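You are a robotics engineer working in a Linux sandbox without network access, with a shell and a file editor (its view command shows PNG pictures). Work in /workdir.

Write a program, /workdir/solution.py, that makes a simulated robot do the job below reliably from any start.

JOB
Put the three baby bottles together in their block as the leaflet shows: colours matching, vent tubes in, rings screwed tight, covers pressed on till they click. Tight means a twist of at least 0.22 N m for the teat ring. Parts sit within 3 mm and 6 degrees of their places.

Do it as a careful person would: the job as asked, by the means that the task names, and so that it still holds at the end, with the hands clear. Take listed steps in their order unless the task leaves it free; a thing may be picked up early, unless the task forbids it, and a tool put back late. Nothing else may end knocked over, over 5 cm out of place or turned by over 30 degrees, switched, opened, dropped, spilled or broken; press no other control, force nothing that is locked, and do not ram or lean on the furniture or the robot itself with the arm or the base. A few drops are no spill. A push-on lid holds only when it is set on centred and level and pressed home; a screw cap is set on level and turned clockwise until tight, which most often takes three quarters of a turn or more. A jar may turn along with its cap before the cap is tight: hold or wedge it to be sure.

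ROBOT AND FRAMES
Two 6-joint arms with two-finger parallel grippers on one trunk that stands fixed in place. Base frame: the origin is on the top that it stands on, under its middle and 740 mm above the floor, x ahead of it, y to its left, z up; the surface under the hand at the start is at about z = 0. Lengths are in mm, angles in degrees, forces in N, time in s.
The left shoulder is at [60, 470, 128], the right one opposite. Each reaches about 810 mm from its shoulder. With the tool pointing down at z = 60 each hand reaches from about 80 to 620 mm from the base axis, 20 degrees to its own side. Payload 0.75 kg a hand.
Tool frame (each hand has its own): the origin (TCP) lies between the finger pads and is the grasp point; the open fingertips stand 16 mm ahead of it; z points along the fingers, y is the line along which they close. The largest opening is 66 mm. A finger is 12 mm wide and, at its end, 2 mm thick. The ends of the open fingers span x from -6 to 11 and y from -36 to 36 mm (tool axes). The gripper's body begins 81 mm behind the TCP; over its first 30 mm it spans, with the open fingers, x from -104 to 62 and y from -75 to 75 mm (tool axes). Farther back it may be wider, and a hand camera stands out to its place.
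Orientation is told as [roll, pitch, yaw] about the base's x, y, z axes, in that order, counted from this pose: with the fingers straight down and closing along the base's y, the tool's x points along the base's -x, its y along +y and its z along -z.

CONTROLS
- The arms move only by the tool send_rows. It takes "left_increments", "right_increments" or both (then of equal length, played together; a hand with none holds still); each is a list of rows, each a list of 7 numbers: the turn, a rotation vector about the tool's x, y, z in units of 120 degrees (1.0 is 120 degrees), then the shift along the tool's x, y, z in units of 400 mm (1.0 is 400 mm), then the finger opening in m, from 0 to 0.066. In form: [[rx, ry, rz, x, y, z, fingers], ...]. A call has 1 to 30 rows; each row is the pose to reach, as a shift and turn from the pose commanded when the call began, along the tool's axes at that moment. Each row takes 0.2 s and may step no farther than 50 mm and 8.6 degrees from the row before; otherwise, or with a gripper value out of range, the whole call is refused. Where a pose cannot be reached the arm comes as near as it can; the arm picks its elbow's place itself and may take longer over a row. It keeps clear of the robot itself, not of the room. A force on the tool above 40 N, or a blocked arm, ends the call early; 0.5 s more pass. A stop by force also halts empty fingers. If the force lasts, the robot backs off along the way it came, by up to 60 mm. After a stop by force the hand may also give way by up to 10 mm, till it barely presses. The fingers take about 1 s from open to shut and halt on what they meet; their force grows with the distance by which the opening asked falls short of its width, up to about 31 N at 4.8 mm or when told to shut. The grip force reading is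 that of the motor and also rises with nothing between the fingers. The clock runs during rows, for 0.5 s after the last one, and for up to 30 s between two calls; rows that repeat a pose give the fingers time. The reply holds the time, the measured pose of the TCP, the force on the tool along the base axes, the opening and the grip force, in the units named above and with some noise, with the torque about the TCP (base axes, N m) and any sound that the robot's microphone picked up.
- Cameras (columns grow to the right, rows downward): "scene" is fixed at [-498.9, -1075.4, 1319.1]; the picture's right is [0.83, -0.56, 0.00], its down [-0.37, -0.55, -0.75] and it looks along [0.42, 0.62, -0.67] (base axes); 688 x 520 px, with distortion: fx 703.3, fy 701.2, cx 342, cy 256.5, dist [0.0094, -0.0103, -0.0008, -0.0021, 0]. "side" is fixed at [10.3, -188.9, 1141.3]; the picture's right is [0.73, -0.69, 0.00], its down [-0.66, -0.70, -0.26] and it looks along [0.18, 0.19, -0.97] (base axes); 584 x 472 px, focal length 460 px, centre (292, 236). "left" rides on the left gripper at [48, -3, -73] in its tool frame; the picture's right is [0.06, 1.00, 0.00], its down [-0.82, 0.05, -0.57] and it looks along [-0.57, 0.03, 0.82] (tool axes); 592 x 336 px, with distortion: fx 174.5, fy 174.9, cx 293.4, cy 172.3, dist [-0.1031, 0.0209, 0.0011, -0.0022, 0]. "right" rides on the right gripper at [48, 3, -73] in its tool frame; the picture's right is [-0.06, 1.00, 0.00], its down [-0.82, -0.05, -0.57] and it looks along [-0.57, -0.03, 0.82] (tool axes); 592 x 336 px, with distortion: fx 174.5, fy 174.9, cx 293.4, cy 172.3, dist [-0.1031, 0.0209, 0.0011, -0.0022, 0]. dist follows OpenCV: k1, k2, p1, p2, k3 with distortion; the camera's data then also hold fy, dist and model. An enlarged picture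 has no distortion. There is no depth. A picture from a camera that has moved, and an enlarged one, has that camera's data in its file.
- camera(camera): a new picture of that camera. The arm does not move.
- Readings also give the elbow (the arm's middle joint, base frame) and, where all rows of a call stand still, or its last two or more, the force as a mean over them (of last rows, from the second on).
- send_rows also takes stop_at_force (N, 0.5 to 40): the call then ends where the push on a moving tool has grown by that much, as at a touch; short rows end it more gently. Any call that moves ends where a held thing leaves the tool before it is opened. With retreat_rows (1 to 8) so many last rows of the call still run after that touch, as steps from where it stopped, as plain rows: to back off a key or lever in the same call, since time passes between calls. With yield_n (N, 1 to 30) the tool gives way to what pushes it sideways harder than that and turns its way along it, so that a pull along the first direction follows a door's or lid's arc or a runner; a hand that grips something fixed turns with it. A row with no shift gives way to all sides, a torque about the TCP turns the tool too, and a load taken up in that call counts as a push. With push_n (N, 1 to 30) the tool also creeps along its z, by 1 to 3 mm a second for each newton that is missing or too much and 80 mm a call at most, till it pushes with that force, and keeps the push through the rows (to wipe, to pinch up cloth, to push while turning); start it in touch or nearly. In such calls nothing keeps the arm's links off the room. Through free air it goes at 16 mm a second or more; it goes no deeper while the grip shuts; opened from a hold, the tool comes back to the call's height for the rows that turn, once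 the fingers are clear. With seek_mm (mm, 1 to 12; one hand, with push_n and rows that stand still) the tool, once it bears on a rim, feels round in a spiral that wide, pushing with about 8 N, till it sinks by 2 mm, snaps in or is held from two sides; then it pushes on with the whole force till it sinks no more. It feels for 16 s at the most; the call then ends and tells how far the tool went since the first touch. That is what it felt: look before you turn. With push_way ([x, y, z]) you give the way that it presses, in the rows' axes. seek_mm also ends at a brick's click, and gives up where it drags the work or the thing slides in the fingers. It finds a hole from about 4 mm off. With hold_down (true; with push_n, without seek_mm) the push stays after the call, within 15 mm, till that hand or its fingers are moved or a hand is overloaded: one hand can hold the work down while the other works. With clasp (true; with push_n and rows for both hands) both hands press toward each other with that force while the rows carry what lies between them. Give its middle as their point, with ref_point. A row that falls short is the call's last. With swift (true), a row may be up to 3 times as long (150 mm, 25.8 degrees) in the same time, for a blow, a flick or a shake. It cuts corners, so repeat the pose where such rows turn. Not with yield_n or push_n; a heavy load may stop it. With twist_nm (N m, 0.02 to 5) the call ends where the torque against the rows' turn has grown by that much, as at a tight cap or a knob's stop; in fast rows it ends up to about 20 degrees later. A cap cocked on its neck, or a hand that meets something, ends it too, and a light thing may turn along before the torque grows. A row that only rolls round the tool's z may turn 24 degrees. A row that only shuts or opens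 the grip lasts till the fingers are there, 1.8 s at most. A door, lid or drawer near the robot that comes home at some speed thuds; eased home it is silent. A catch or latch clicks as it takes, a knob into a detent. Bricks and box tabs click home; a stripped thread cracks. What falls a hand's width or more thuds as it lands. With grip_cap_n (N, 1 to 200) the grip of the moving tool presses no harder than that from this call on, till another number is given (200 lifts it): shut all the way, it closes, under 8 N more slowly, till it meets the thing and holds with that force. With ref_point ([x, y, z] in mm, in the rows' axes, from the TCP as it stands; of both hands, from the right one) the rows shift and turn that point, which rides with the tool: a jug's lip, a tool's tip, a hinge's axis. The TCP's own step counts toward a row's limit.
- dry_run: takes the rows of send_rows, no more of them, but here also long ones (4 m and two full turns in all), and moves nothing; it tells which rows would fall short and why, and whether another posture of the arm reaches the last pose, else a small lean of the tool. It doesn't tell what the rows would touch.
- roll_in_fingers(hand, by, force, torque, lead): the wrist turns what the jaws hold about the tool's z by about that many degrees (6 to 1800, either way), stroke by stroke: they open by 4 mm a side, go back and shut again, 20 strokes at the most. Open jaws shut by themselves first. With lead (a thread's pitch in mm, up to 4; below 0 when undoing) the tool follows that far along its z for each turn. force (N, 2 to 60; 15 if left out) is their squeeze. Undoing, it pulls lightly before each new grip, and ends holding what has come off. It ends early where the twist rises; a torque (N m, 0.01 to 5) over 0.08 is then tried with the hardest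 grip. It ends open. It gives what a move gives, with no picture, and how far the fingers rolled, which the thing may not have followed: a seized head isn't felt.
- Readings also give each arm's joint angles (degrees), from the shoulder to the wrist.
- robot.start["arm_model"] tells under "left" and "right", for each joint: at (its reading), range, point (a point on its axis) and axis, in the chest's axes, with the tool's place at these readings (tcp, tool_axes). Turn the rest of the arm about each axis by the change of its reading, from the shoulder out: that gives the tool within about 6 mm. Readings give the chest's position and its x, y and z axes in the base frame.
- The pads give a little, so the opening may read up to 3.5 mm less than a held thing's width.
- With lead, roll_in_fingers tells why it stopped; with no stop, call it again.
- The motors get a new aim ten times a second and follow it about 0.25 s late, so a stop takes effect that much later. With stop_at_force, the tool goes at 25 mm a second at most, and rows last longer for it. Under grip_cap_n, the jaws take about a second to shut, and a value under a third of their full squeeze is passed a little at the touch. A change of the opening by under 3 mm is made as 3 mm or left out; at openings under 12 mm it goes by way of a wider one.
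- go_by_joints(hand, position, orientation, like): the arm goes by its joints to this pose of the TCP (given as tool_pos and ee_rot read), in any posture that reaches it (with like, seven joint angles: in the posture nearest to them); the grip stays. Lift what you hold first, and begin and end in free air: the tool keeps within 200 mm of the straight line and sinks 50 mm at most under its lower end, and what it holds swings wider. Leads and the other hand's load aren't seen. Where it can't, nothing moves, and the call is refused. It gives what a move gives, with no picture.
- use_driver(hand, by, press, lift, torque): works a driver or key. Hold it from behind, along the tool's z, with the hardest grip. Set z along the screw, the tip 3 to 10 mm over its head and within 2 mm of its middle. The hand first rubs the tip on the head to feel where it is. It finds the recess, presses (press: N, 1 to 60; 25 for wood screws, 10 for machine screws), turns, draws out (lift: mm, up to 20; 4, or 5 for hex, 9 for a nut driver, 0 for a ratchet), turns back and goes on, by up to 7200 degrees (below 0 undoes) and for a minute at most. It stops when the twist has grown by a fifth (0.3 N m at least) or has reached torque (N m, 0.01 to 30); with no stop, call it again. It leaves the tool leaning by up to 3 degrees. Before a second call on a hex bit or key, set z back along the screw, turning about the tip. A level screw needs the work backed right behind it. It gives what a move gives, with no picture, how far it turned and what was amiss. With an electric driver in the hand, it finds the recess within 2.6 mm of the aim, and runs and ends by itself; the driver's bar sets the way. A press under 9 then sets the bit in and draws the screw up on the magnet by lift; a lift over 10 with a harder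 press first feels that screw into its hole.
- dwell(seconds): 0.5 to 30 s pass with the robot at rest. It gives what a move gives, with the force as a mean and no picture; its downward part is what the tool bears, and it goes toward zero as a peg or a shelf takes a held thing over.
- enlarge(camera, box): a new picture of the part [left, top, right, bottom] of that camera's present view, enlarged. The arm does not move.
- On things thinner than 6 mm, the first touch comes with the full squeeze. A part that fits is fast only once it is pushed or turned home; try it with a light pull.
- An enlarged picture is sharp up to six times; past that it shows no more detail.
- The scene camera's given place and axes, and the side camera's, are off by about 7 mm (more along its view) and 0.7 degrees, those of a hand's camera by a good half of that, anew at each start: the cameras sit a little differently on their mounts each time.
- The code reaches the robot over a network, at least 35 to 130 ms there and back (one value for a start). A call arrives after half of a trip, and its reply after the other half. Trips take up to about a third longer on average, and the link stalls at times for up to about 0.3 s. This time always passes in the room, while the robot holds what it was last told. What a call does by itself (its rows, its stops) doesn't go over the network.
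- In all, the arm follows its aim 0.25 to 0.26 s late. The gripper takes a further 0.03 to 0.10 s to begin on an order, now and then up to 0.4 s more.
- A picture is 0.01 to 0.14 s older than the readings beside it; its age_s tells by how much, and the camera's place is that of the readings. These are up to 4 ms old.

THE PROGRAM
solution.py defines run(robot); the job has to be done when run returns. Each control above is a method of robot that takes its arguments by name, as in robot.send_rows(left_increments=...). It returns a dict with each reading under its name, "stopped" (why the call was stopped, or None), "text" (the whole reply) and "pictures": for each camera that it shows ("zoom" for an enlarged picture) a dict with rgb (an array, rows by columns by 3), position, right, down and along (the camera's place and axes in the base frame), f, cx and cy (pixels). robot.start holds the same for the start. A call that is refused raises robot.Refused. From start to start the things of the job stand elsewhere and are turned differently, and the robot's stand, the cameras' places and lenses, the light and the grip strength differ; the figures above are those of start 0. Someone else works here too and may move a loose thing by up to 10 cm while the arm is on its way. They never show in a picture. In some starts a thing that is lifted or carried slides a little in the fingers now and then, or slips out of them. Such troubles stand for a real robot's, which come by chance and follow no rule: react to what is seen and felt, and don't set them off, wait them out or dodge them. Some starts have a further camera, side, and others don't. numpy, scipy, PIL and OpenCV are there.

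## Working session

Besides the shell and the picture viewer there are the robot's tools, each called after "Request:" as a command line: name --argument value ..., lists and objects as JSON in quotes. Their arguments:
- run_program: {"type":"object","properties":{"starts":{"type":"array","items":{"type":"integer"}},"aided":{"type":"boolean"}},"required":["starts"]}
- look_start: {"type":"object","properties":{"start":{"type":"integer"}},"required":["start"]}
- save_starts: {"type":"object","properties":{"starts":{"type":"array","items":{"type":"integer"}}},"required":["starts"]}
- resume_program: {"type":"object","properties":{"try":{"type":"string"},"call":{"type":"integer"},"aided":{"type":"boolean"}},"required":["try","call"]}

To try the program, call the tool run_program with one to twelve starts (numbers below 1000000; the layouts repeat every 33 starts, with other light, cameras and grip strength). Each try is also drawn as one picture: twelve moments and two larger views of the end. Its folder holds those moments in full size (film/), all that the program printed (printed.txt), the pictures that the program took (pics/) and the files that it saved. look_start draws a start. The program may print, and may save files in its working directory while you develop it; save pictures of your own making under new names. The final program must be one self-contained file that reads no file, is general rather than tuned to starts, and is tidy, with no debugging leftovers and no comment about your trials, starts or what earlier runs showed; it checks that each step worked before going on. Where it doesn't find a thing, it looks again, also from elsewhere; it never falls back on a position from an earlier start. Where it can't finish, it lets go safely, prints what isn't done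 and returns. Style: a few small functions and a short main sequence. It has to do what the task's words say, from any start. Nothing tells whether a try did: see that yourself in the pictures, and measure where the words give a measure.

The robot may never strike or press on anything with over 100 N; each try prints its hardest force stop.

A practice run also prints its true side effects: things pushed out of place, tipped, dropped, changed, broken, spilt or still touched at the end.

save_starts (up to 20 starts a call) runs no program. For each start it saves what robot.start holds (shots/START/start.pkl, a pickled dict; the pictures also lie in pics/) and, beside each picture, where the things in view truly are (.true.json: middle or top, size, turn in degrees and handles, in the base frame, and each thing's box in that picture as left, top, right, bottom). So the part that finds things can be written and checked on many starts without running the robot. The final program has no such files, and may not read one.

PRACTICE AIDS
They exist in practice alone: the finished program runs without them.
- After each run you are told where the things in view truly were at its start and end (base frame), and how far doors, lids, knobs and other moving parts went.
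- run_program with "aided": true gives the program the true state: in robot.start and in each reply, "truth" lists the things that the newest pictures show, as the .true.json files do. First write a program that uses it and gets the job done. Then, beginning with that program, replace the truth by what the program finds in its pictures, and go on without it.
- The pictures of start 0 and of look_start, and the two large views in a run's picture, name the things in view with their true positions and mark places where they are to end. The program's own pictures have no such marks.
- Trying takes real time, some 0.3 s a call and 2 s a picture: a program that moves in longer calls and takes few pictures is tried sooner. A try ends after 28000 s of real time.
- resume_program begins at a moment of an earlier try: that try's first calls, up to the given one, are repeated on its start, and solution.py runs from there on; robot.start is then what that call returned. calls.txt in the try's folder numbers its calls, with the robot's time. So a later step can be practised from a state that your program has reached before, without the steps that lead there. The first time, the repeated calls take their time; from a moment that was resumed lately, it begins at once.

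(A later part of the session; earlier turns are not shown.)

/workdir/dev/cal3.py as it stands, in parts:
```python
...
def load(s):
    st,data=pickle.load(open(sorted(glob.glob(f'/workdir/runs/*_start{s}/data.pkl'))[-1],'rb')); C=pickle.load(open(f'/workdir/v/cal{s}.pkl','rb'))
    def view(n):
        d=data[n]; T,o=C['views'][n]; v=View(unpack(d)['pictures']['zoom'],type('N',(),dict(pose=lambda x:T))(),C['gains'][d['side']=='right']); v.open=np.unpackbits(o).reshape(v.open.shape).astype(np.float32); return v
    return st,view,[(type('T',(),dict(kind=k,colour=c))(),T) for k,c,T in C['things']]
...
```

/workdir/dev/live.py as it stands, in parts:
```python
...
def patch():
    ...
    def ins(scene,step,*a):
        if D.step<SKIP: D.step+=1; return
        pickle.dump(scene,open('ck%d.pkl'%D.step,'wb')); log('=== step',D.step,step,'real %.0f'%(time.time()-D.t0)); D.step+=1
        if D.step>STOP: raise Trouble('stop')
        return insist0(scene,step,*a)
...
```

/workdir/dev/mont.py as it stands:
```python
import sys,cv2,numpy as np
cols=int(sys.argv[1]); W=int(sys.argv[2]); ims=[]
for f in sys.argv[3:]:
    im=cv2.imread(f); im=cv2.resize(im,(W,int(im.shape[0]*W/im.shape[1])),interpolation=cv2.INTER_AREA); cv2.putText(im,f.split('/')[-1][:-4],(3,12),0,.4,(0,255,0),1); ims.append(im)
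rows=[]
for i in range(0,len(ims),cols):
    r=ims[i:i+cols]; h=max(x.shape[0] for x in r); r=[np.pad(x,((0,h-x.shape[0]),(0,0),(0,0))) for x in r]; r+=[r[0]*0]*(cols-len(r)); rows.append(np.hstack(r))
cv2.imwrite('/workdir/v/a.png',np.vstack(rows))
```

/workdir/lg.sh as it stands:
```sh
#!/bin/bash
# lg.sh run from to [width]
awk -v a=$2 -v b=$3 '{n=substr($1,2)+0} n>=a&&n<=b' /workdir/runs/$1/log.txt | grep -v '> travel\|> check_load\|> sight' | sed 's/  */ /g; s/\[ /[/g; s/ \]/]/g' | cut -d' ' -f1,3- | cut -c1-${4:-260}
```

```bash
cd /workdir; for s in 0 3 5; do echo == $s; grep -h "LOWER\|=== step" runs/027_start$s/log.txt | sed 's/  */ /g; s/LOWER //; s/=== step//; s/real.*//' | cut -d' ' -f1,3- | tr '\n' ';' | cut -c1-2300; echo; done
```

```text
== 0
#0  0 bottle ;#73 bottleP [ 0.5 -4. 17.9];#80 bottleP [ 0.8 -2.7 1.3];#84  1 bottle ;#99 bottleG [ 0.2 -1.9 0.8];#103  2 bottle ;#119 bottleO [-0.8 -0.5 1.1];#123  3 tube ;#137 tube1 [-0.5 -2. 1.3];#141  4 tube ;#157 tube0 [ 0.7 -2.2 0.1];#161  5 tube ;#177 tube2 [ 1.3 -2.5 2.1];#195 tube2 [ 0.6 -0.5 0.7];#199  6 ring ;#217 ringG [-0.2 -1.8 -0.3];#260  7 ring ;#278 ringO [ 0.8 -1. -0.7];#321  8 ring ;#336 ringP [ 0.7 1.2 -0.4];#361 ringP [-0.6 -2. 6.3];#367 ringP [-0.4 -1.7 5.8];#374 ringP [ 0.2 -0.4 5.9];#380 ringP [-1.4 -2.3 6.5];#386 ringP [-0.7 -2.6 6.1];#391 ringP [ 0.5 -1.1 7.9];#398 ringP [ 0.6 -1.9 7.1];#408 ringP [-0.2 -1.4 6.2];#414 ringP [ 0.9 -1.6 6.2];#421 ringP [-1.3 -1.9 6.2];#428 ringP [-0.5 -1.5 5.8];#434 ringP [-0.9 -2.2 5.6];#441 ringP [-0. -0.5 5.4];#447 ringP [-1.6 -1.5 8.4];#458 ringP [-0. -1.4 6. ];#464 ringP [ 0.8 -2.1 6.4];#471 ringP [ 0.2 -1.3 6.1];#477 ringP [-0.1 -1.5 6.3];#484 ringP [-0.4 -1.8 5.8];#489 ringP [ 0.8 -2.1 9. ];#494 ringP [ 0.4 -2.2 8.8];#503 ringP [ 0.6 -1.4 6.8];#509 ringP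 [ 0.3 -1.9 6.6];#516 ringP [ 0.3 -0.9 6.7];#522 ringP [-0.9 -1.8 6.5];#528 ringP [ 1.7 -0.6 7.9];#533 ringP [ 1. -1.9 9.7];#540 ringP [ 0.6 -2.1 6.4];#550 ringP [ 0.5 -2.1 6.6];#557 ringP [-0.2 -1.4 6.5];#562 ringP [ 0.5 -2. 9.5];#569 ringP [-1.5 -1. 7. ];#576 ringP [-0.6 -2.7 6.2];#582 ringP [ 0.9 -2.5 0.2];#625  9 cover ;#643 cover0 [ 0.1 -1.7 2.8];

== 3
#0  0 bottle ;#77 bottleP [ 0.2 -0.8 20.4];#84 bottleP [0.6 0.6 0.6];#88  1 bottle ;#106 bottleO [-0.4 1.9 17.5];#113 bottleO [ 0.7 -0.1 2.6];#117  2 bottle ;#133 bottleG [-0.1 -1.2 -0. ];#154 bottleG [0.6 1.5 0.1];#158  3 tube ;#171 tube0 [-0.3 1. 1. ];#175  4 tube ;#190 tube1 [-0.1 -0.5 2.4];#194  5 tube ;#209 tube2 [ 0.4 -1.1 -0.1];#213  6 ring ;#230 ringO [-0.8 -0.5 -0.7];#281  7 ring ;#298 ringP [ 0.1 -0.7 -1.3];#342  8 ring ;#359 ringG [ 0.7 0.9 -1.2];#402  9 cover ;#417 cover0 [0.5 0.9 2.1];#428 tips [ 0.6 0.8 -5.2];#434  10 cover ;#448 cover1 [0.1 0.9 2.4];#459 tips [ 1.4 0.9 -4.5];#465  11 cover ;#479 cover2 [ 0.3 -0.1 1.8];#490 tips [ 1.4 -0.5 -4.7];

== 5
#0  0 bottle ;#83 bottleP [-0.1 -0.1 0.6];#87  1 bottle ;#101 bottleG [-1.5 -0.9 23.7];#107 bottleG [-0.2 0.1 0.8];#111  2 bottle ;#126 bottleO [-0.4 -0.8 0.3];#130  3 tube ;#143 tube0 [ 0.8 -0.5 1.4];#147  4 tube ;#186 tube2 [ 0.1 -0.2 3.9];#207 tube2 [ 2.3 -0.2 1.7];#228 tube2 [-1.5 -0.5 0.4];#232  5 tube ;#245 tube1 [ 0.2 -0.3 -0.6];#249  6 ring ;#263 ringG [-2.2 1.2 8.6];#269 ringG [-1. -1.4 8.2];#275 ringG [-0.9 -1. 8.6];#279 ringG [-1. -0.5 9.6];#284 ringG [-1.9 -1.2 9.3];#289 ringG [-1.4 -0.9 7.9];#294 ringG [-1.7 -0.1 9.4];#303 ringG [ 0.5 -1.7 8.3];#307 ringG [-1.6 -0.8 8.1];#312 ringG [-0.5 -2.7 8.2];#319 ringG [-1.1 -2.5 4.5];#325 ringG [-1. -2.2 8.2];#329 ringG [-0.9 -1.2 8.6];#334 ringG [-1.2 -1.3 8.3];#343 ringG [-1.9 -0.5 8.7];#348 ringG [-1.6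 -0.3 8.5];#352 ringG [-1.3 0.9 9. ];#357 ringG [-1.6 -0.7 8.5];#362 ringG [-2.1 -0. 8.6];#367 ringG [-1.3 -1.3 8.3];#373 ringG [-1.1 -1.9 8.4];#381 ringG [-1.3 -1.1 8.3];#386 ringG [ 0.5 -2. 8. ];#390 ringG [-0.7 -1.2 8. ];#395 ringG [-0.9 -1.1 7.5];#399 ringG [-1.4 0.5 6.8];#404 ringG [-0.5 -2.8 7.7];#409 ringG [-1.1 -2.2 8.9];#419 ringG [-1.3 -1.8 8. ];#424 ringG [-0.4 -0.8 7.8];#429 ringG [-1.2 -0.3 8.2];#433 ringG [-2.4 -0.1 7.8];#439 ringG [-0.6 -1.9 9.4];#445 ringG [-1. -1.8 8.3];#450 ringG [-0.2 -1.6 10. ];#459 ringG [-1.8 -1.1 8.6];#465 ringG [-1.7 -1. 8.1];#470 ringG [-0.4 -1.5 8.1];#475 ringG [-0.4 -2. 8.2];#479 ringG [-1.1 0.5 10.1];#484 ringG [-0.2 -1.4 7.8];#488 ringG [-0.9 -1.7 8.1];#496 ringG [-1. -2.4 8.1];#501 ringG [-0.7 -1.3 8.1];#506 ringG [-1.6 -0.5 8.6];#511 ringG [ 0.1 -1.6 8.9];#517 ringG [-1. -1.4 8.7];#523 ringG [-1.3 -1.4 8.5];#529 ringG [ 0. -1.7 8.6];#540 ringG [-0.9 -1.1 -1.2];#588  7 ring ;#604 ringP [ 1.4 -1.2 -0.6];#648  8 ring ;
```

```bash
cd /workdir && ./lg.sh 027_start5 240 275 330 | sed 's/gap4[0-9.]*//; s/Tz[-0-9.]*//'
```

```text
#240 look l -tube1 0.94 v0.3 s1.2 [-61.1 0. 65.1] ax[43.9 -0.] e[-3 0 -1] t79/78
#240 > put left bottleP [0. 0. 41.5]t0 [278.3 187.6 138.]t50
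#241 . l29 p[281. 186.8 225.4] F[2 -1 -1]  gap12.2 
#242 look l bottleP 0.93 v0.3 s1.3 [95.7 0.2 7.9] ax[-0. -0.1] e[-4 0 0] t0/0; -tube1 0.96 v0.3 s0.5 [-61.1 0. 65.1] ax[43.9 -0.] e[-3 0 -3] t0/1
#243 . l13 p[280.8 187.1 143.5] F[-2 1 -1]  gap12.2 
#244 look l -bottleP 0.00 v0.1 s0.0 [95.8 0.2 7.9] ax[-0. -0.1] e[-4 0 0] t0/0; -tube1 1.00 v0.2 s0.9 [-61.1 0. 65.1] ax[43.9 0.] e[-4 0 -3] t0/1
#244 home [0. 0.1 1.4] -> [0. 0.1 1.4]
#245 . l13 p[281.2 186.5 135.8] F[-3 1 -1]  gap12.2 
#245 at [0.2 -0.3 -0.6]
#245 LOWER tube1 [0.2 -0.3 -0.6]
#245 > let_go left bottleP
#246 . l3 p[281.2 186.5 135.9] F[-3 2 -2]  gap12.2 
#247 . l1 p[281.5 186.2 135.7] F[1 0 -1]  gap28.2 
#248 . l12 p[326.1 194.6 174.2] F[4 -2 0]  gap28.2 
#249 look l bottleP 0.62 v0.5 s0.7 [95.9 0.1 7.8] ax[-0. -0.1] e[-4 0 0] t0/0; tube1 0.95 v0.7 s1.2 [-0.3 -1.2 40.6] ax[0.4 0.4] e[-3 0 -2] t1/0
#249 === step 6 ring real 733
#249 > fit_next ring
#249 > install ringG bottleG
#249 > pick left ringG [120.6 165.9 19.6]t0 [0. 0. 55.]
#249 > reach_for left ringG [120.6 165.9 19.6]t0 66
#250 . l30 p[120.5 164.2 80.8] F[0 -2 -1]  gap66.0 
#251 look l ringG 0.81 v1.0 s1.3 [119.9 168.2 -0.3] e[-4 0 -1] t0/0
#252 . l11 p[124.2 166.4 39.4] F[0 0 0]  gap66.0 
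#253 look l ringG 0.77 v1.0 s0.8 [119.9 168.1 -0.2] e[-4 0 -1] t0/0
#254 . l10 p[122.6 166.6 18.3] F[1 -2 -1]  gap66.0 
#254 home [1.1 2. 21.2] -> [-0.2 0.7 -0.1]
#255 . l1 p[122.4 166.7 18.4] F[0 1 0]   {'grip_cap_n': 200} 
#256 . l12 p[121.9 166.3 73.3] F[0 2 -2]   
#257 look l ringG 0.81 v0.8 s0.5 [1.1 0.2 19.9] ax[-0.5 0.3] e[-4 0 0] t1/0
#257 > put left bottleG [0. 0. 105.5]t0 [270.4 -5.3 133.1]t1
#258 . l21 p[272.1 -7.8 174.5] F[3 -6 1]   
#259 look l -bottleG 0.27 v0.2 s0.3 [-94.3 -0. 8.] ax[0. 0.] e[-3 -1 0] t0/0; ringG 0.79 v0.8 s0.2 [1. 0.2 20.] ax[-0.4 0.3] e[-4 0 -1] t0/1; -tube2 0.48 v0.2 s0.5 [1. 1.4 41.3] ax[0. -0.] e[-3 0 -1] t0/0
#260 . l11 p[272.5 -6.6 146.7] F[2 -4 -2]   
#261 look l -bottleG 0.00 v0.1 s0.0 [-94.2 -0. 8.] ax[0. 0.] e[-4 -1 0] t0/0; ringG 0.79 v0.8 s0.3 [1. 0.3 19.9] ax[-0.7 0.2] e[-5 -1 -1] t0/1; -tube2 0.00 v0.0 s0.0 [1. 1.4 41.3] ax[0. -0.] e[-3 0 -1] t0/0
#261 home [-0.9 0.5 -1.1] -> [-0.9 0.5 -1.1]
#262 . l13 p[271.9 -5.7 142.5] F[-1 1 -1]   
#262 at [-0.6 0.4 9.6]
#263 . l30 p[270.4 -5. 141.4] F[-3 7 -3]   
#263 at [-2.2 1.2 8.6]
#263 LOWER ringG [-2.2 1.2 8.6]
#264 . l10 p[272.5 -5.4 148.8] F[-2 4 -3]   
#265 look l -bottleG 0.00 v0.2 s0.0 [-94.2 -0. 8.] ax[0. 0.] e[-4 0 0] t0/0; ringG 0.78 v0.8 s0.1 [1. 0.3 20.] ax[-0.8 0.2] e[-4 0 -1] t0/1; -tube2 0.00 v0.0 s0.0 [1. 1.4 41.3] ax[0. -0.] e[-4 -4 -1] t0/0
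#266 . l10 p[273.7 -6.1 149.7] F[1 -2 0]   
#267 . l10 p[273.5 -6.7 148.6] F[1 -3 0]   
#267 home [-0.7 1.8 0.6] -> [0.9 -0.6 0.7]
#268 . l14 p[272.4 -6.8 141.3] F[2 -6 5]   
#268 at [-0.1 -0.8 8.4]
#269 . l30 p[271.5 -7.4 141.1] F[4 -11 4]   
#269 at [-1. -1.4 8.2]
#269 LOWER ringG [-1. -1.4 8.2]
#270 . l10 p[274.8 -6.3 150.] F[1 -2 1]   
#271 look l -bottleG 0.00 v0.2 s0.0 [-94.2 -0. 8.] ax[0. 0.] e[-4 0 0] t0/0; ringG 0.79 v0.8 s0.4 [1.1 0.3 20.] ax[-1.3 0.2] e[-4 0 -1] t0/0; -tube2 0.00 v0.0 s0.0 [1. 1.4 41.3] ax[0. -0.] e[-2 -7 -1] t0/0
#272 . l10 p[274.9 -5.7 145.1] F[1 -1 -2]   
#273 . l10 p[274.4 -6.4 147.6] F[1 -1 -1]   
#273 home [-0.9 0.9 2.] -> [-0.5 -0.4 -0.4]
#274 . l13 p[274.4 -5.7 141.6] F[-1 4 -1]   
#274 at [-0.4 0.2 8.7]
#275 . l30 p[273.9 -6.9 141.6] F[3 -6 3]   
#275 at [-0.9 -1. 8.6]
#275 LOWER ringG [-0.9 -1. 8.6]
```

```bash
cd /workdir && ./lg.sh 027_start0 350 392 360 | sed 's/gap4[0-9.]*//; s/Tz[-0-9.]*//' | grep -v home; python3 - <<'E'
import pickle
s,rec,ev=pickle.load(open('/workdir/runs/027_start0/rec.pkl','rb'))
for n in (359,360,361,366,367,373,374,380,386,581,582):
    t=rec[n-1][2].get('truth') or []
    print(n,rec[n-1][0],[(u['name'][:8],u['centre'],u['tilt']) for u in t if abs(u['centre'][0]-188)<20 and abs(u['centre'][1]-242)<20])
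E
```

```text
#350 look l ringP 0.69 v0.8 s1.6 [0.6 0.1 20.6] ax[-0.7 0.2] e[4 3 -1] t1/0
#350 > put left bottleP [0. 0. 105.5]t0 [185. 250. 134.6]t1
#351 . l25 p[180.2 248.3 180.5] F[-2 2 -2]   
#352 look l -bottleP 0.08 v0.2 s0.7 [97.5 -0.7 8.5] ax[0.1 0.1] e[2 5 1] t0/0; ringP 0.71 v0.8 s0.2 [0.6 0.2 20.6] ax[-0.8 0.3] e[1 1 0] t0/1; -tube2 0.00 v0.0 s0.0 [1. -0.4 41.4] ax[0.1 -0.] e[2 4 -1] t0/0
#353 . l10 p[185.8 243.9 179.8] F[0 2 -2]   
#354 look l -bottleP 0.32 v0.2 s0.3 [97.5 -0.7 8.5] ax[0.1 0.1] e[2 5 1] t0/0; ringP 0.70 v0.8 s0.2 [0.5 0.2 20.6] ax[-0.9 0.3] e[1 1 1] t0/1; -tube2 0.00 v0.1 s0.0 [1. -0.4 41.4] ax[0.1 -0.] e[2 4 -1] t0/0
#355 . l11 p[186.4 244.7 149.6] F[1 1 -1]   
#356 look l -bottleP 0.00 v0.1 s0.0 [97.5 -0.7 8.5] ax[0.1 0.1] e[2 4 1] t0/0; ringP 0.65 v0.8 s0.1 [0.5 0.1 20.6] ax[-1. 0.3] e[2 2 0] t0/1; -tube2 0.00 v0.0 s0.0 [1. -0.4 41.4] ax[0.1 -0.] e[2 4 -1] t0/0
#357 . l10 p[185.6 244. 148.8] F[0 -2 0]   
#358 . l13 p[185.7 242. 144.1] F[-1 -1 5]   
#358 at [-0. -2. 9.3]
#359 . l30 p[185.9 242.4 141.6] F[1 -2 0]   
#359 at [0.1 -1.4 6.8]
#360 . l11 p[185.4 242.2 141.1] F[0 2 4]   
#360 at [-0.3 -1.8 6.3]
#361 . l30 p[185.2 242. 141.1] F[0 -2 3]   
#361 at [-0.6 -2. 6.3]
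#361 LOWER ringP [-0.6 -2. 6.3]
#362 . l10 p[185.8 242.9 150.3] F[0 -2 -1]   
#363 look l -bottleP 0.00 v0.1 s0.0 [97.5 -0.7 8.5] ax[0.1 0.1] e[2 4 1] t0/0; ringP 0.68 v0.8 s0.1 [0.5 0.1 20.6] ax[-1. 0.3] e[1 1 0] t0/2; -tube2 0.00 v0.0 s0.0 [1. -0.4 41.4] ax[0.1 -0.] e[2 -1 -1] t0/0
#364 . l10 p[185.4 244.4 150.1] F[0 1 -1]   
#365 . l13 p[184.7 242.1 140.8] F[-2 0 2]   
#365 at [-1. -1.7 6.]
#366 . l11 p[185.1 241.5 140.7] F[0 -2 4]   
#366 at [-0.4 -2.5 5.9]
#367 . l30 p[185.1 242.3 140.6] F[-1 1 4]   
#367 at [-0.4 -1.7 5.8]
#367 LOWER ringP [-0.4 -1.7 5.8]
#368 . l10 p[187.8 244.4 149.4] F[0 1 -1]   
#369 look l -bottleP 0.00 v0.1 s0.0 [97.5 -0.7 8.5] ax[0.1 0.1] e[2 4 1] t0/0; ringP 0.64 v0.8 s0.2 [0.5 0.2 20.6] ax[-0.9 0.2] e[1 1 0] t0/1; -tube2 0.00 v0.0 s0.0 [1. -0.4 41.4] ax[0.1 -0.] e[2 0 -1] t0/0
#370 . l10 p[188.5 243. 148.9] F[2 -3 -1]   
#371 . l13 p[188.9 242.1 144.] F[1 0 2]   
#371 at [0.8 -1.7 9.2]
#372 . l30 p[188.4 243.1 142.] F[2 -2 0]   
#372 at [0.2 -0.5 7.2]
#373 . l11 p[188.9 242.2 141.1] F[0 2 2]   
#373 at [0.9 -1.7 6.2]
#374 . l30 p[188.3 243.3 140.8] F[-1 2 1]   
#374 at [0.2 -0.4 5.9]
#374 LOWER ringP [0.2 -0.4 5.9]
#375 . l10 p[186. 246.5 149.5] F[0 0 -1]   
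#376 look l -bottleP 0.15 v0.2 s1.3 [97.5 -0.6 8.5] ax[0.1 0.1] e[2 5 1] t0/0; ringP 0.68 v0.8 s0.9 [0.6 0.1 20.4] ax[-1.9 0.4] e[1 1 0] t1/1; -tube2 0.00 v0.0 s0.0 [1. -0.4 41.4] ax[0.1 -0.] e[0 -2 -1] t0/0
#377 . l10 p[186.9 245.9 149.8] F[1 1 -2]   
#378 . l13 p[185.9 245.1 140.8] F[0 -2 1]   
#378 at [-0.3 -1.2 6.2]
#379 . l11 p[187.1 243.9 140.9] F[1 0 4]   
#379 at [1. -2.5 6.3]
#380 . l30 p[184.8 244.1 141.1] F[-2 3 4]   
#380 at [-1.4 -2.3 6.5]
#380 LOWER ringP [-1.4 -2.3 6.5]
#381 . l10 p[183.3 244.8 149.3] F[1 0 -3]   
#382 look l -bottleP 0.15 v0.2 s1.3 [97.5 -0.6 8.5] ax[0.1 0.1] e[2 5 1] t0/0; ringP 0.71 v0.7 s0.4 [0.6 0.1 20.5] ax[-2.2 0.6] e[1 1 0] t0/1; -tube2 0.00 v0.0 s0.0 [1. -0.4 41.4] ax[0.1 -0.] e[3 -2 -1] t0/0
#383 . l10 p[183.1 245.6 150.2] F[1 -1 0]   
#384 . l14 p[183.4 244.3 141.8] F[-1 0 0]   
#384 at [0. -1.3 7.]
#385 . l11 p[183.5 243.2 140.9] F[0 0 6]   
#385 at [0.1 -2.5 6.1]
#386 . l30 p[182.7 243.2 140.9] F[-1 0 3]   
#386 at [-0.7 -2.6 6.1]
#386 LOWER ringP [-0.7 -2.6 6.1]
#387 . l10 p[183.4 242.7 149.9] F[-1 0 -2]   
#388 look l -bottleP 0.15 v0.2 s1.2 [97.5 -0.6 8.5] ax[0.1 0.1] e[2 4 0] t0/0; ringP 0.69 v0.7 s0.1 [0.7 0.1 20.6] ax[-2.1 0.6] e[1 1 0] t0/1; -tube2 0.00 v0.0 s0.0 [1. -0.4 41.4] ax[0.1 -0.] e[5 -1 -1] t0/0
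#389 . l10 p[184.1 241.8 150.4] F[1 -1 0]   
#390 . l14 p[183.9 241.3 143.3] F[1 -2 3]   
#390 at [0.5 -1.2 8.4]
#391 . l30 p[184. 241.4 142.8] F[1 -3 2]   
#391 at [0.5 -1.1 7.9]
#391 LOWER ringP [0.5 -1.1 7.9]
#392 . l10 p[186.3 241.2 149.3] F[3 -2 -1]   
359 send_rows [('vented b', [188.0, 241.0, 64.0], 0), ('vent tub', [189.0, 245.0, 93.0], 0), ('teat rin', [189.0, 245.0, 147.0], 2)]
360 send_rows [('vented b', [187.0, 241.0, 64.0], 1), ('vent tub', [188.0, 244.0, 93.0], 1), ('teat rin', [188.0, 245.0, 147.0], 2)]
361 send_rows [('vented b', [187.0, 241.0, 64.0], 1), ('vent tub', [188.0, 244.0, 93.0], 1), ('teat rin', [188.0, 245.0, 147.0], 2)]
366 send_rows [('vented b', [188.0, 240.0, 64.0], 0), ('vent tub', [189.0, 244.0, 93.0], 0), ('teat rin', [188.0, 244.0, 146.0], 2)]
367 send_rows [('vented b', [188.0, 241.0, 64.0], 0), ('vent tub', [189.0, 245.0, 93.0], 0), ('teat rin', [188.0, 245.0, 146.0], 2)]
373 send_rows [('vented b', [188.0, 240.0, 64.0], 0), ('vent tub', [191.0, 244.0, 93.0], 0), ('teat rin', [192.0, 244.0, 147.0], 0)]
374 send_rows [('vented b', [188.0, 240.0, 64.0], 0), ('vent tub', [191.0, 247.0, 93.0], 0), ('teat rin', [192.0, 245.0, 147.0], 0)]
380 send_rows [('vented b', [188.0, 240.0, 64.0], 1), ('vent tub', [188.0, 247.0, 93.0], 1), ('teat rin', [188.0, 247.0, 146.0], 1)]
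386 send_rows [('vented b', [188.0, 239.0, 65.0], 2), ('vent tub', [186.0, 246.0, 93.0], 2), ('teat rin', [186.0, 246.0, 146.0], 2)]
581 send_rows [('vented b', [187.0, 242.0, 64.0], 1), ('vent tub', [187.0, 243.0, 93.0], 1), ('teat rin', [188.0, 244.0, 142.0], 1)]
582 send_rows [('vented b', [189.0, 241.0, 64.0], 1), ('vent tub', [188.0, 241.0, 93.0], 1), ('teat rin', [188.0, 242.0, 140.0], 1)]
```

```bash
cd /workdir && cat > dev/t32.py <<'E'
"""true offsets during lowering"""
import pickle,sys,re,numpy as np
np.set_printoptions(precision=1,suppress=True)
run,kind=sys.argv[1:3]; lo,hi=(int(x) for x in sys.argv[3:5]) if len(sys.argv)>3 else (0,1e9)
s,rec,ev=pickle.load(open('/workdir/runs/%s/rec.pkl'%run,'rb')); rows=[]
for l in open('/workdir/runs/%s/log.txt'%run):
    m=re.match(r'#(\d+) \S+\s+(at|LOWER) (.*)',l)
    if not m or not lo<=int(m[1])<=hi: continue
    n=int(m[1])
    if m[2]=='at':
        nm,k,r=rec[n-1]; side='left' if 'left_increments' in k else 'right'; T=r.get('truth') or []; p=np.array(r[side+'_tool_pos'])
        near={u['name']:u for u in sorted(T,key=lambda u:-np.hypot(*(np.array(u['centre'])-p)[:2])) if np.hypot(*(np.array(u['centre'])-p)[:2])<(150 if 'block' in u['name'] else 40)}
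        c=lambda nm:np.array(near[nm]['centre']) if nm in near else np.full(3,np.nan)
        if kind=='bottle' and 'bottle block' in near:
            a=np.radians(near['bottle block']['yaw']); d=c('vented bottle')-c('bottle block'); u=np.array([np.cos(a),np.sin(a),0]); d=d-u*95*np.round(d@u/95)-(0,0,49); x='b%s t%s'%(d,near.get('vented bottle',{}).get('tilt'))
        elif kind=='ring': x='r%s t%s tube%s bt%s'%(c('teat ring')-c('vented bottle')-(0,0,76),near.get('teat ring',{}).get('tilt'),(c('vent tube')-c('vented bottle'))[:2],near.get('vented bottle',{}).get('tilt'))
        elif kind=='cover': x='c%s t%s'%(c('teat cover')-c('teat ring')-(0,0,10),near.get('teat cover',{}).get('tilt'))
        elif kind=='tube': x='t%s t%s'%(c('vent tube')-c('vented bottle')-(0,0,28),near.get('vent tube',{}).get('tilt'))
        else: x=''
        rows.append('#%d %s est%s F%s %s'%(n,'STIR' if len(k[side+'_increments'])==30 else '',m[3],np.round(r[side+'_wrist_force']).astype(int),x))
    else:
        if m[3].startswith(kind): print(re.sub(r' +',' ',' | '.join(rows)).replace('[ ','[').replace('. ',' ').replace('.]',']'))
        rows=[]
E
for s in 0 3 5; do python3 dev/t32.py 027_start$s bottle; done; python3 dev/t32.py 027_start3 ring; python3 dev/t32.py 027_start3 cover;  python3 dev/t32.py 027_start0 ring 0 330
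```

```text
#71 est[-0.6 0.3 18 ] F[1 -2 -2] b[-0.6 2.2 17 ] t1 | #72 est[1.4 -4.4 17.5] F[0 -1 8] b[0.4 0.2 17 ] t1 | #73 STIR est[0.5 -4 17.9] F[2 -2 4] b[-0.6 0.2 17 ] t1
#77 est[0.6 -1.6 18.3] F[3 -4 1] b[0.4 0.2 17 ] t0 | #78 est[0.3 -3.3 17.8] F[0 0 9] b[-0.6 0.2 17 ] t1 | #79 STIR est[-0.1 -1.6 15.4] F[-1 0 -1] b[0.4 1.2 14 ] t1 | #80 est[0.8 -2.7 1.3] F[0 1 3] b[0.4 0.2 0 ] t0
#97 est[-0.5 -2.2 19.2] F[0 -3 0] b[0.6 -0.2 19 ] t1 | #98 est[-0.4 -0.8 14.6] F[0 -1 1] b[0.6 0.8 14 ] t1 | #99 est[0.2 -1.9 0.8] F[1 -3 3] b[1.6 0.8 0 ] t1
#117 est[-0.1 -0.6 18.6] F[0 1 -3] b[0 2 18] t1 | #118 est[-0 -1.3 13.3] F[1 -1 0] b[0 1 13] t1 | #119 est[-0.8 -0.5 1.1] F[2 -2 5] b[0 2 0] t1
#76 est[-0.5 -0.3 20.9] F[-1 6 -3] b[-2.6 0.7 21 ] t1 | #77 STIR est[0.2 -0.8 20.4] F[1 -3 2] b[-2.6 -0.3 20 ] t2
#82 est[0.2 0.1 18.7] F[1 -1 0] b[-1.6 -0.3 19 ] t1 | #83 est[0.6 0.3 14.1] F[2 -3 0] b[-1.6 -0.3 14 ] t1 | #84 est[0.6 0.6 0.6] F[1 -2 2] b[-1.6 0.7 0 ] t1
#103 est[0.6 1.2 20.3] F[0 -3 0] b[-1 2 18] t1 | #104 STIR est[-0.4 2 18.3] F[-2 7 -4] b[-2 1 17] t2 | #105 est[0.3 -0 18 ] F[0 1 0] b[-1 0 16] t2 | #106 STIR est[-0.4 1.9 17.5] F[-2 7 -3] b[-2 2 16] t2
#111 est[-0.5 1.2 18.6] F[1 -3 0] b[-1 1 17] t1 | #112 est[-0.1 0.3 12.7] F[1 -6 0] b[-1 0 11] t1 | #113 est[0.7 -0.1 2.6] F[-1 2 -1] b[-1 0 1] t2
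#132 est[-1.1 -0.2 1.3] F[0 2 -2] | #133 est[-0.1 -1.2 -0 ] F[0 -3 2] 
#152 est[-0.4 -0.6 17.8] F[0 -2 -2] b[0.6 -1.7 18 ] t0 | #153 est[-0.9 -0.3 12.9] F[-1 0 -1] b[-0.4 -0.7 13 ] t0 | #154 est[0.6 1.5 0.1] F[1 -1 1] b[0.6 0.3 0 ] t0
#81 est[-0.6 -0 18.7] F[0 -2 -3] b[-1.3 1 19 ] t1 | #82 est[-1 0.3 13.5] F[-1 0 -1] b[-0.3 2 14 ] t1 | #83 est[-0.1 -0.1 0.6] F[1 -2 2] b[0.7 1 0 ] t1
#100 est[-1.2 0.9 21.9] F[-1 1 -1] b[-2.7 2 22 ] t1 | #101 STIR est[-1.5 -0.9 23.7] F[1 -2 0] b[-2.7 -0 24 ] t1
#105 est[-0.8 0.1 18.8] F[2 -4 1] b[-1.7 1 19 ] t1 | #106 est[-0.9 -0 14.7] F[0 1 -2] b[-1.7 1 15 ] t1 | #107 est[-0.2 0.1 0.8] F[0 0 0] b[-1.7 1 1 ] t1
#124 est[-0.9 -0.3 18.8] F[1 -1 0] b[-2 1 19] t1 | #125 est[-0.8 0.4 13.3] F[0 0 -2] b[-1 2 14] t1 | #126 est[-0.4 -0.8 0.3] F[0 -1 1] b[-1 1 1] t1
#228 est[0.3 0.1 5.7] F[0 0 -3] r[1 -1 7] t1 tube[1 0] bt0 | #229 est[-0.4 0.3 3.6] F[0 -2 -2] r[1 -1 5] t1 tube[1 0] bt0 | #230 est[-0.8 -0.5 -0.7] F[-2 -4 -2] r[0 -1 0] t1 tube[1 -1] bt1
#295 est[0.3 -1.2 6.8] F[-2 -5 -2] r[-2 0 8] t1 tube[-2 1] bt0 | #296 est[0.7 -0.2 4.9] F[-1 0 0] r[-2 1 6] t1 tube[-2 1] bt0 | #297 STIR est[-0.7 -0.7 2.3] F[0 -1 -1] r[-2 1 4] t1 tube[-2 1] bt1 | #298 est[0.1 -0.7 -1.3] F[-1 -2 -3] r[0 0 0] t0 tube[0 0] bt0
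#357 est[0.4 0.8 6 ] F[2 2 0] r[0 1 7] t0 tube[0 0] bt0 | #358 est[0.1 0.8 2.5] F[0 2 -2] r[0 0 4] t0 tube[0 0] bt0 | #359 est[0.7 0.9 -1.2] F[1 1 1] r[1 1 0] t1 tube[0 1] bt1
#416 est[0.4 0.1 3.5] F[1 2 0] c[0 0 1] t2 | #417 est[0.5 0.9 2.1] F[0 -2 4] c[0 1 1] t0
#447 est[0.5 0.5 3.5] F[0 2 0] c[0 -1 1] t2 | #448 est[0.1 0.9 2.4] F[-2 -3 1] c[1 1 1] t0
#478 est[0.3 -0.8 3.5] F[1 1 -1] c[0 0 3] t1 | #479 est[0.3 -0.1 1.8] F[0 2 2] c[1 0 1] t2
#214 est[0.2 -0.8 7.2] F[1 -2 0] r[0 2 8] t2 tube[1 1] bt0 | #215 est[0.9 0.3 4.5] F[0 3 -1] r[1 3 5] t2 tube[1 2] bt1 | #216 STIR est[-0.7 -1.1 2.2] F[-1 -3 0] r[0 3 3] t2 tube[1 2] bt1 | #217 est[-0.2 -1.8 -0.3] F[1 -7 3] r[0 0 0] t0 tube[-1 0] bt0
#276 est[-1.4 0.4 5.2] F[0 -1 -1] r[0 3 6] t1 tube[1 2] bt0 | #277 est[-1.2 0.2 0.5] F[-2 0 -2] r[0 2 -1] t2 tube[0 1] bt2 | #278 est[0.8 -1 -0.7] F[2 -4 1] r[1 0 0] t1 tube[0 0] bt1
```

```bash
cd /workdir && ./lg.sh 027_start5 147 232 300 | sed 's/Tz[-0-9.]*//; s/block [^;]*;//' | grep -v 'let_go\|fit_next\|reach_for\|install\| at ' | grep -v '\. l[13] '
```

```text
#147 look l  bottleO 0.99 v0.4 s0.6 [0.2 0. 8.] ax[-0. -0.] e[-5 0 0] t0/0; tube0 0.99 v1.0 s0.7 [-1.1 -0.8 43.5] ax[1. 0.3] e[-4 0 1] t1/0
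#147 === step 4 tube real 429
#147 > pick left tube2 [500.6 416.1 91.5]t10 [0. 0. 55.]
#148 . l23 p[493.5 417. 153.5] F[0 0 0]  gap28.5 
#149 look l tube2 0.88 v1.0 s0.4 [500.6 417.4 -1.5] e[-3 1 -2] t0/0
#150 . l11 p[502.2 416.3 114.1] F[4 0 0]  gap28.5 
#151 look l tube2 0.86 v0.9 s0.3 [500.6 417.5 -1.6] e[-3 1 -2] t0/0
#152 . l11 p[503.5 417.5 91.5] F[1 0 -1]  gap28.5 
#153 . l10 p[504.4 416.4 92.] F[0 -1 -1]  gap28.5 
#153 home [-2.5 0.7 21.9] -> [0.1 0.3 -0.2]
#154 !! TROUBLE the fingers missed a tube
#154 > recover 
#157 . l12 p[494. 417.7 151.8] F[0 -1 -1]  gap16.1 
#157 > inspect [500.3 417.1 0.] 45 270
#158 . l20 p[458.8 380.4 272.] F[3 -1 2]  gap16.1 
#159 > lose tube2
#159 look l -tube2(c1>0) 0.00 v1.0 s0.6 [500.7 417.5 -1.6] e[-110 -17 29] t0/78
#160 look l 
#161 look l 
#161 > inspect [500.4 417.1 0.] -45 270
#162 . l25 p[470.1 461.1 269.5] F[4 -1 2]  gap16.1 
#163 look l tube2(c0>1) 0.78 v1.0 s1.1 [572.5 415. 5.1] e[-4 3 4] t75/78
#164 look l 
#165 look l 
#165 > inspect [631.7 450.6 0.] 115 270
#166 . l29 p[563.2 354.7 270.8] F[-9 3 -7]  gap16.1 
#167 look l 
#168 look l 
#169 look l 
#169 > pick left tube2 [604.3 433.7 20.7]t31 [0. 0. 55.]
#170 . l30 p[585.5 407.8 213.8] F[11 -3 2]  gap24.0 
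#171 . l15 p[583.2 415.3 71.] F[4 -1 -3]  gap24.0 
#172 look l tube2 0.83 v1.0 s0.8 [571.5 414.9 4.4] e[-4 2 1] t79/78
#173 . l11 p[597. 426.2 41.4] F[2 0 -2]  gap24.0 
#174 look l tube2 0.67 v1.0 s0.6 [571.5 415. 4.1] e[-4 2 0] t79/78
#175 . l11 p[605.5 432.4 20.8] F[0 0 -1]  gap24.0 
#175 home [-9.5 -4. 20.4] -> [-1.3 0.5 -0.5]
#177 . l12 p[605.3 433.5 75.1] F[2 1 -1]  gap6.5 
#178 look l tube2 0.71 v0.8 s1.1 [-41.4 0. -4.8] ax[54.1 0.3] e[-4 2 0] t78/78
#178 > put left [259.4 -160. 3.9]t78 [297.6 -157.2 20.5]t35
#179 . l30 p[284.1 -130. 135.4] F[-4 16 -4]  gap6.5 
#180 . l11 p[299.2 -158.5 66.7] F[-2 10 -2]  gap6.5 
#181 look l tube2 0.78 v0.8 s0.3 [-41.5 0.1 -4.7] ax[54.1 0.2] e[-6 1 -2] t79/78
#182 . l11 p[300.4 -159.4 30.7] F[-3 8 -1]  gap6.5 
#183 look l tube2 0.78 v0.8 s0.1 [-41.5 0.2 -4.7] ax[54.1 0.3] e[-6 1 -1] t78/78
#184 . l10 p[300.8 -160.9 28.7] F[3 -13 0]  gap6.5 
#185 . l10 p[301.1 -158.6 26.3] F[3 -13 -2]  gap6.5 
#185 home [0.2 1.7 1.5] -> [0. 0.3 -3.]
#186 . l12 p[301.1 -159.1 24.1] F[3 -11 -1]  gap6.5 
#186 LOWER tube2 [0.1 -0.2 3.9]
#189 . l12 p[271.8 -141.2 67.3] F[2 -5 -2]  gap22.5 
#190 look l tube2 0.80 v1.0 s1.7 [256.7 -159.4 4.8] e[-5 1 0] t80/78
#190 > pick right tube2 [346.4 -149.5 25.5]t41 [0. 0. 55.]
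#190 > park left
#191 . l30 p[329.1 430.8 318.8] F[4 -2 5]  gap22.5 
#192 . l14 p[273.4 471.5 316.5] F[0 0 -2]  gap22.5 
#193 . r25 p[388.1 -148.8 63.7] F[6 4 -1]  gap27.0 
#194 look r 
#195 . r11 p[362.4 -148.1 37.8] F[5 3 -3]  gap27.0 
#196 look r 
#197 . r10 p[348.4 -148.3 24.4] F[-3 -3 -2]  gap27.0 
#197 home [13.8 -1. 15.2] -> [-0.6 -1. 1.7]
#198 . r1 p[348.2 -148.2 24.9] F[-5 -4 0]  gap12.4 {'grip_cap_n': 18} 
#199 . r12 p[349. -147.2 79.4] F[7 5 -1]  gap12.4 
#200 look r tube2 0.86 v0.7 s1.0 [54.6 0.3 75.1] ax[-36.5 -0.4] e[-4 0 -1] t78/79
#200 > put right bottleG [0. 0. 41.5]t0 [264.7 -6.8 141.5]t40
#201 . r29 p[261.8 1.4 237.7] F[1 5 0]  gap12.4 
#202 look r bottleG 0.93 v0.6 s2.4 [-93.7 0.4 8.] ax[0.1 -0.] e[-4 -1 0] t0/0; tube2 0.94 v0.7 s0.4 [54.4 0.2 75.3] ax[-36.3 -0.2] e[-4 -1 -1] t1/1
#203 . r13 p[261.6 -1.2 149.1] F[1 5 0]  gap12.4 
#204 look r bottleG 0.57 v0.7 s2.6 [-93.9 0.2 8.] ax[0.1 0.] e[-3 -1 0] t0/0; tube2 0.92 v0.3 s0.3 [54.3 0.2 75.2] ax[-36.3 -0.2] e[-4 0 0] t0/1
#205 . r10 p[262.3 -0.8 149.] F[-1 1 0]  gap12.4 
#206 . r10 p[263.6 -0.2 147.8] F[0 1 -2]  gap12.4 
#206 home [-1.7 -1.3 0.3] -> [0.3 -0. -0.7]
#207 . r12 p[265.4 -0.5 144.2] F[0 2 -1]  gap12.4 
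#207 LOWER tube2 [2.3 -0.2 1.7]
#208 . r3 p[265. -0.8 143.8] F[0 1 -1]  gap12.4 
#209 . r1 p[265.4 0.4 145.] F[2 4 1]  gap28.3 
#210 . r12 p[235.7 -23.5 192.4] F[0 -2 -2]  gap28.3 
#211 look r bottleG 0.51 v0.7 s2.1 [-94.1 0.3 8.] ax[0.1 -0.] e[-3 0 0] t0/0; tube2 0.86 v0.6 s0.6 [-0.4 -1.7 43.] ax[-0.9 0.6] e[-5 -1 0] t1/0
#211 > pick left tube2 [273.2 -4.6 141.5]t10 [0. 0. 90.]
#211 > park right
#212 . r30 p[273.4 -469.8 320.8] F[-3 1 -5]  gap28.3 
#213 . l28 p[270.8 2. 198.] F[2 -3 0]  gap26.6 
#214 look l bottleG 0.59 v0.6 s2.7 [-94.5 -2. 8.] ax[0.1 -0.] e[-1 0 0] t0/0; tube2 0.89 v0.8 s1.7 [-0.2 -1.2 41.5] ax[-0. 0.] e[-3 -1 -1] t0/0
#215 . l11 p[274. -3.4 163.6] F[2 -4 0]  gap26.6 
#216 look l bottleG 0.47 v0.5 s0.5 [-94.3 -2.3 8.] ax[0.1 -0.] e[-1 0 0] t0/0; tube2 0.91 v0.7 s1.0 [0.1 -0.9 41.5] ax[-0. 0.] e[-3 -1 -1] t0/0
#217 . l11 p[274.8 -3.9 141.5] F[-1 0 -2]  gap26.6 
#218 . l10 p[276.1 -4.8 141.2] F[0 3 -3]  gap26.6 
#218 home [-2.5 3.9 22.1] -> [0.1 0.9 -0.1]
#220 . l14 p[275.6 -6. 232.7] F[-4 7 -4]  gap12.2 
#221 look l bottleG 0.75 v0.9 s1.7 [-94.1 -0.3 8.] ax[0.1 -0.] e[-3 -1 0] t0/0; tube2 0.70 v0.6 s1.0 [16.2 0.1 91.3] ax[-10.6 0.2] e[-4 0 -1] t1/0
#221 > put left bottleG [0. 0. 41.5]t0 [269.8 -2.8 141.8]t11
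#222 . l14 p[273.1 -6.2 231.4] F[4 -7 3]  gap12.2 
#223 look l bottleG 0.74 v0.9 s0.3 [-94.1 -0.2 8.] ax[0.1 -0.] e[-3 -1 0] t0/0; tube2 0.72 v0.6 s0.6 [15.8 0.1 91.2] ax[-10.3 0.1] e[-4 0 -1] t1/1
#224 . l13 p[271.3 -3.9 146.] F[-1 3 -3]  gap12.0 
#225 look l -bottleG 0.46 v0.4 s0.4 [-94.1 -0.2 8.] ax[0.1 -0.] e[-3 -1 0] t0/0; tube2 0.84 v0.3 s1.0 [15.7 0.2 91.3] ax[-9.9 0.2] e[-3 -1 -1] t0/0
#226 . l10 p[273.1 -6.1 148.5] F[2 -4 -1]  gap12.0 
#227 . l10 p[271. -4.6 147.1] F[0 0 -2]  gap12.0 
#227 home [-1. 2.3 -1.4] -> [-0.7 0.4 -0.2]
#228 . l12 p[270.1 -5.5 141.7] F[0 -2 -1]  gap12.0 
#228 LOWER tube2 [-1.5 -0.5 0.4]
#231 . l12 p[264.9 3.9 201.7] F[0 2 -2]  gap28.1 
#232 look l bottleG 0.61 v0.6 s0.9 [-94.2 -0.1 8.] ax[0.1 -0.] e[-4 -1 0] t0/0; tube2 0.82 v0.8 s2.0 [0.6 0.9 41.7] ax[-0.3 0.3] e[-3 -1 -1] t1/0
#232 === step 5 tube real 679
#232 > pick left tube1 [122.5 105.2 28.8]t34 [0. 0. 55.]
```

```bash
cd /workdir && python3 - <<'E'
import pickle
s,rec,ev=pickle.load(open('/workdir/runs/027_start5/rec.pkl','rb'))
for n in range(150,158):
    nm,k,r=rec[n-1]; t=r.get('truth') or []
    print(n,nm,r.get('left_tool_pos'),r.get('left_ee_rot'),r.get('left_finger_gap'),[(u['name'][:8],u['centre'],u['tilt']) for u in t if u['centre'][0]>470 and u['centre'][1]>350],[l for l in r['text'].split('\n') if l.startswith('heard')])
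E
python3 dev/mont.py 2 1500 runs/027_start5/o0149.jpg runs/027_start5/o0151.jpg runs/027_start5/o0136.jpg runs/027_start5/o0134.jpg; ls runs/027_start5 | head -70 | tr '\n' ' '
```

```text
150 send_rows [502.2, 416.3, 114.1] [0.4, -11.5, -13.4] 28.5 [('vent tub', [503.0, 416.0, 43.0], 0), ('spare te', [725.0, 620.0, 75.0], 0)] []
151 camera None None None [('vent tub', [503.0, 416.0, 43.0], 0), ('spare te', [725.0, 620.0, 75.0], 0)] []
152 send_rows [503.5, 417.5, 91.5] [0.0, -11.1, -12.7] 28.5 [('vent tub', [503.0, 416.0, 43.0], 0), ('spare te', [725.0, 620.0, 75.0], 0)] []
153 send_rows [504.4, 416.4, 92.0] [0.2, -11.5, -13.0] 28.5 [('vent tub', [497.0, 418.0, 42.0], 9), ('spare te', [725.0, 620.0, 75.0], 0)] []
154 send_rows [504.5, 415.9, 92.9] [0.1, -11.6, -12.9] 0.0 [('vent tub', [494.0, 421.0, 42.0], 14), ('spare te', [725.0, 620.0, 75.0], 0)] []
155 send_rows [504.4, 415.9, 93.0] [0.1, -11.5, -12.9] 0.0 [('vent tub', [494.0, 421.0, 42.0], 14), ('spare te', [725.0, 620.0, 75.0], 0)] []
156 send_rows [505.2, 415.9, 93.8] [0.2, -11.7, -12.9] 16.1 [('vent tub', [492.0, 418.0, 42.0], 15), ('spare te', [725.0, 620.0, 75.0], 0)] []
157 send_rows [494.0, 417.7, 151.8] [0.1, -11.5, -12.7] 16.1 [('vent tub', [611.0, 435.0, 12.0], 78), ('spare te', [725.0, 620.0, 75.0], 0)] []
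calls.txt ck0.pkl ck1.pkl ck2.pkl ck3.pkl ck4.pkl ck5.pkl ck6.pkl ck7.pkl ck8.pkl film film.png log.txt o0003.jpg o0004.jpg o0005.jpg o0007.jpg o0008.jpg o0009.jpg o0011.jpg o0012.jpg o0013.jpg o0015.jpg o0016.jpg o0017.jpg o0019.jpg o0020.jpg o0021.jpg o0024.jpg o0025.jpg o0026.jpg o0028.jpg o0029.jpg o0030.jpg o0032.jpg o0033.jpg o0034.jpg o0036.jpg o0037.jpg o0038.jpg o0040.jpg o0041.jpg o0042.jpg o0046.jpg o0047.jpg o0048.jpg o0053.jpg o0054.jpg o0055.jpg o0057.jpg o0058.jpg o0059.jpg o0061.jpg o0062.jpg o0063.jpg o0065.jpg o0066.jpg o0067.jpg o0070.jpg o0072.jpg o0076.jpg o0078.jpg o0080.jpg o0087.jpg o0089.jpg o0091.jpg o0095.jpg o0097.jpg o0099.jpg o0103.jpg [ WARN:0@0.017] global loadsave.cpp:275 findDecoder imread_('runs/027_start5/o0136.jpg'): can't open/read file: check file path/integrity
Traceback (most recent call last):
  File "/workdir/dev/mont.py", line 4, in <module>
    im=cv2.imread(f); im=cv2.resize(im,(W,int(im.shape[0]*W/im.shape[1])),interpolation=cv2.INTER_AREA); cv2.putText(im,f.split('/')[-1][:-4],(3,12),0,.4,(0,255,0),1); ims.append(im)
                                              ^^^^^^^^
AttributeError: 'NoneType' object has no attribute 'shape'
```

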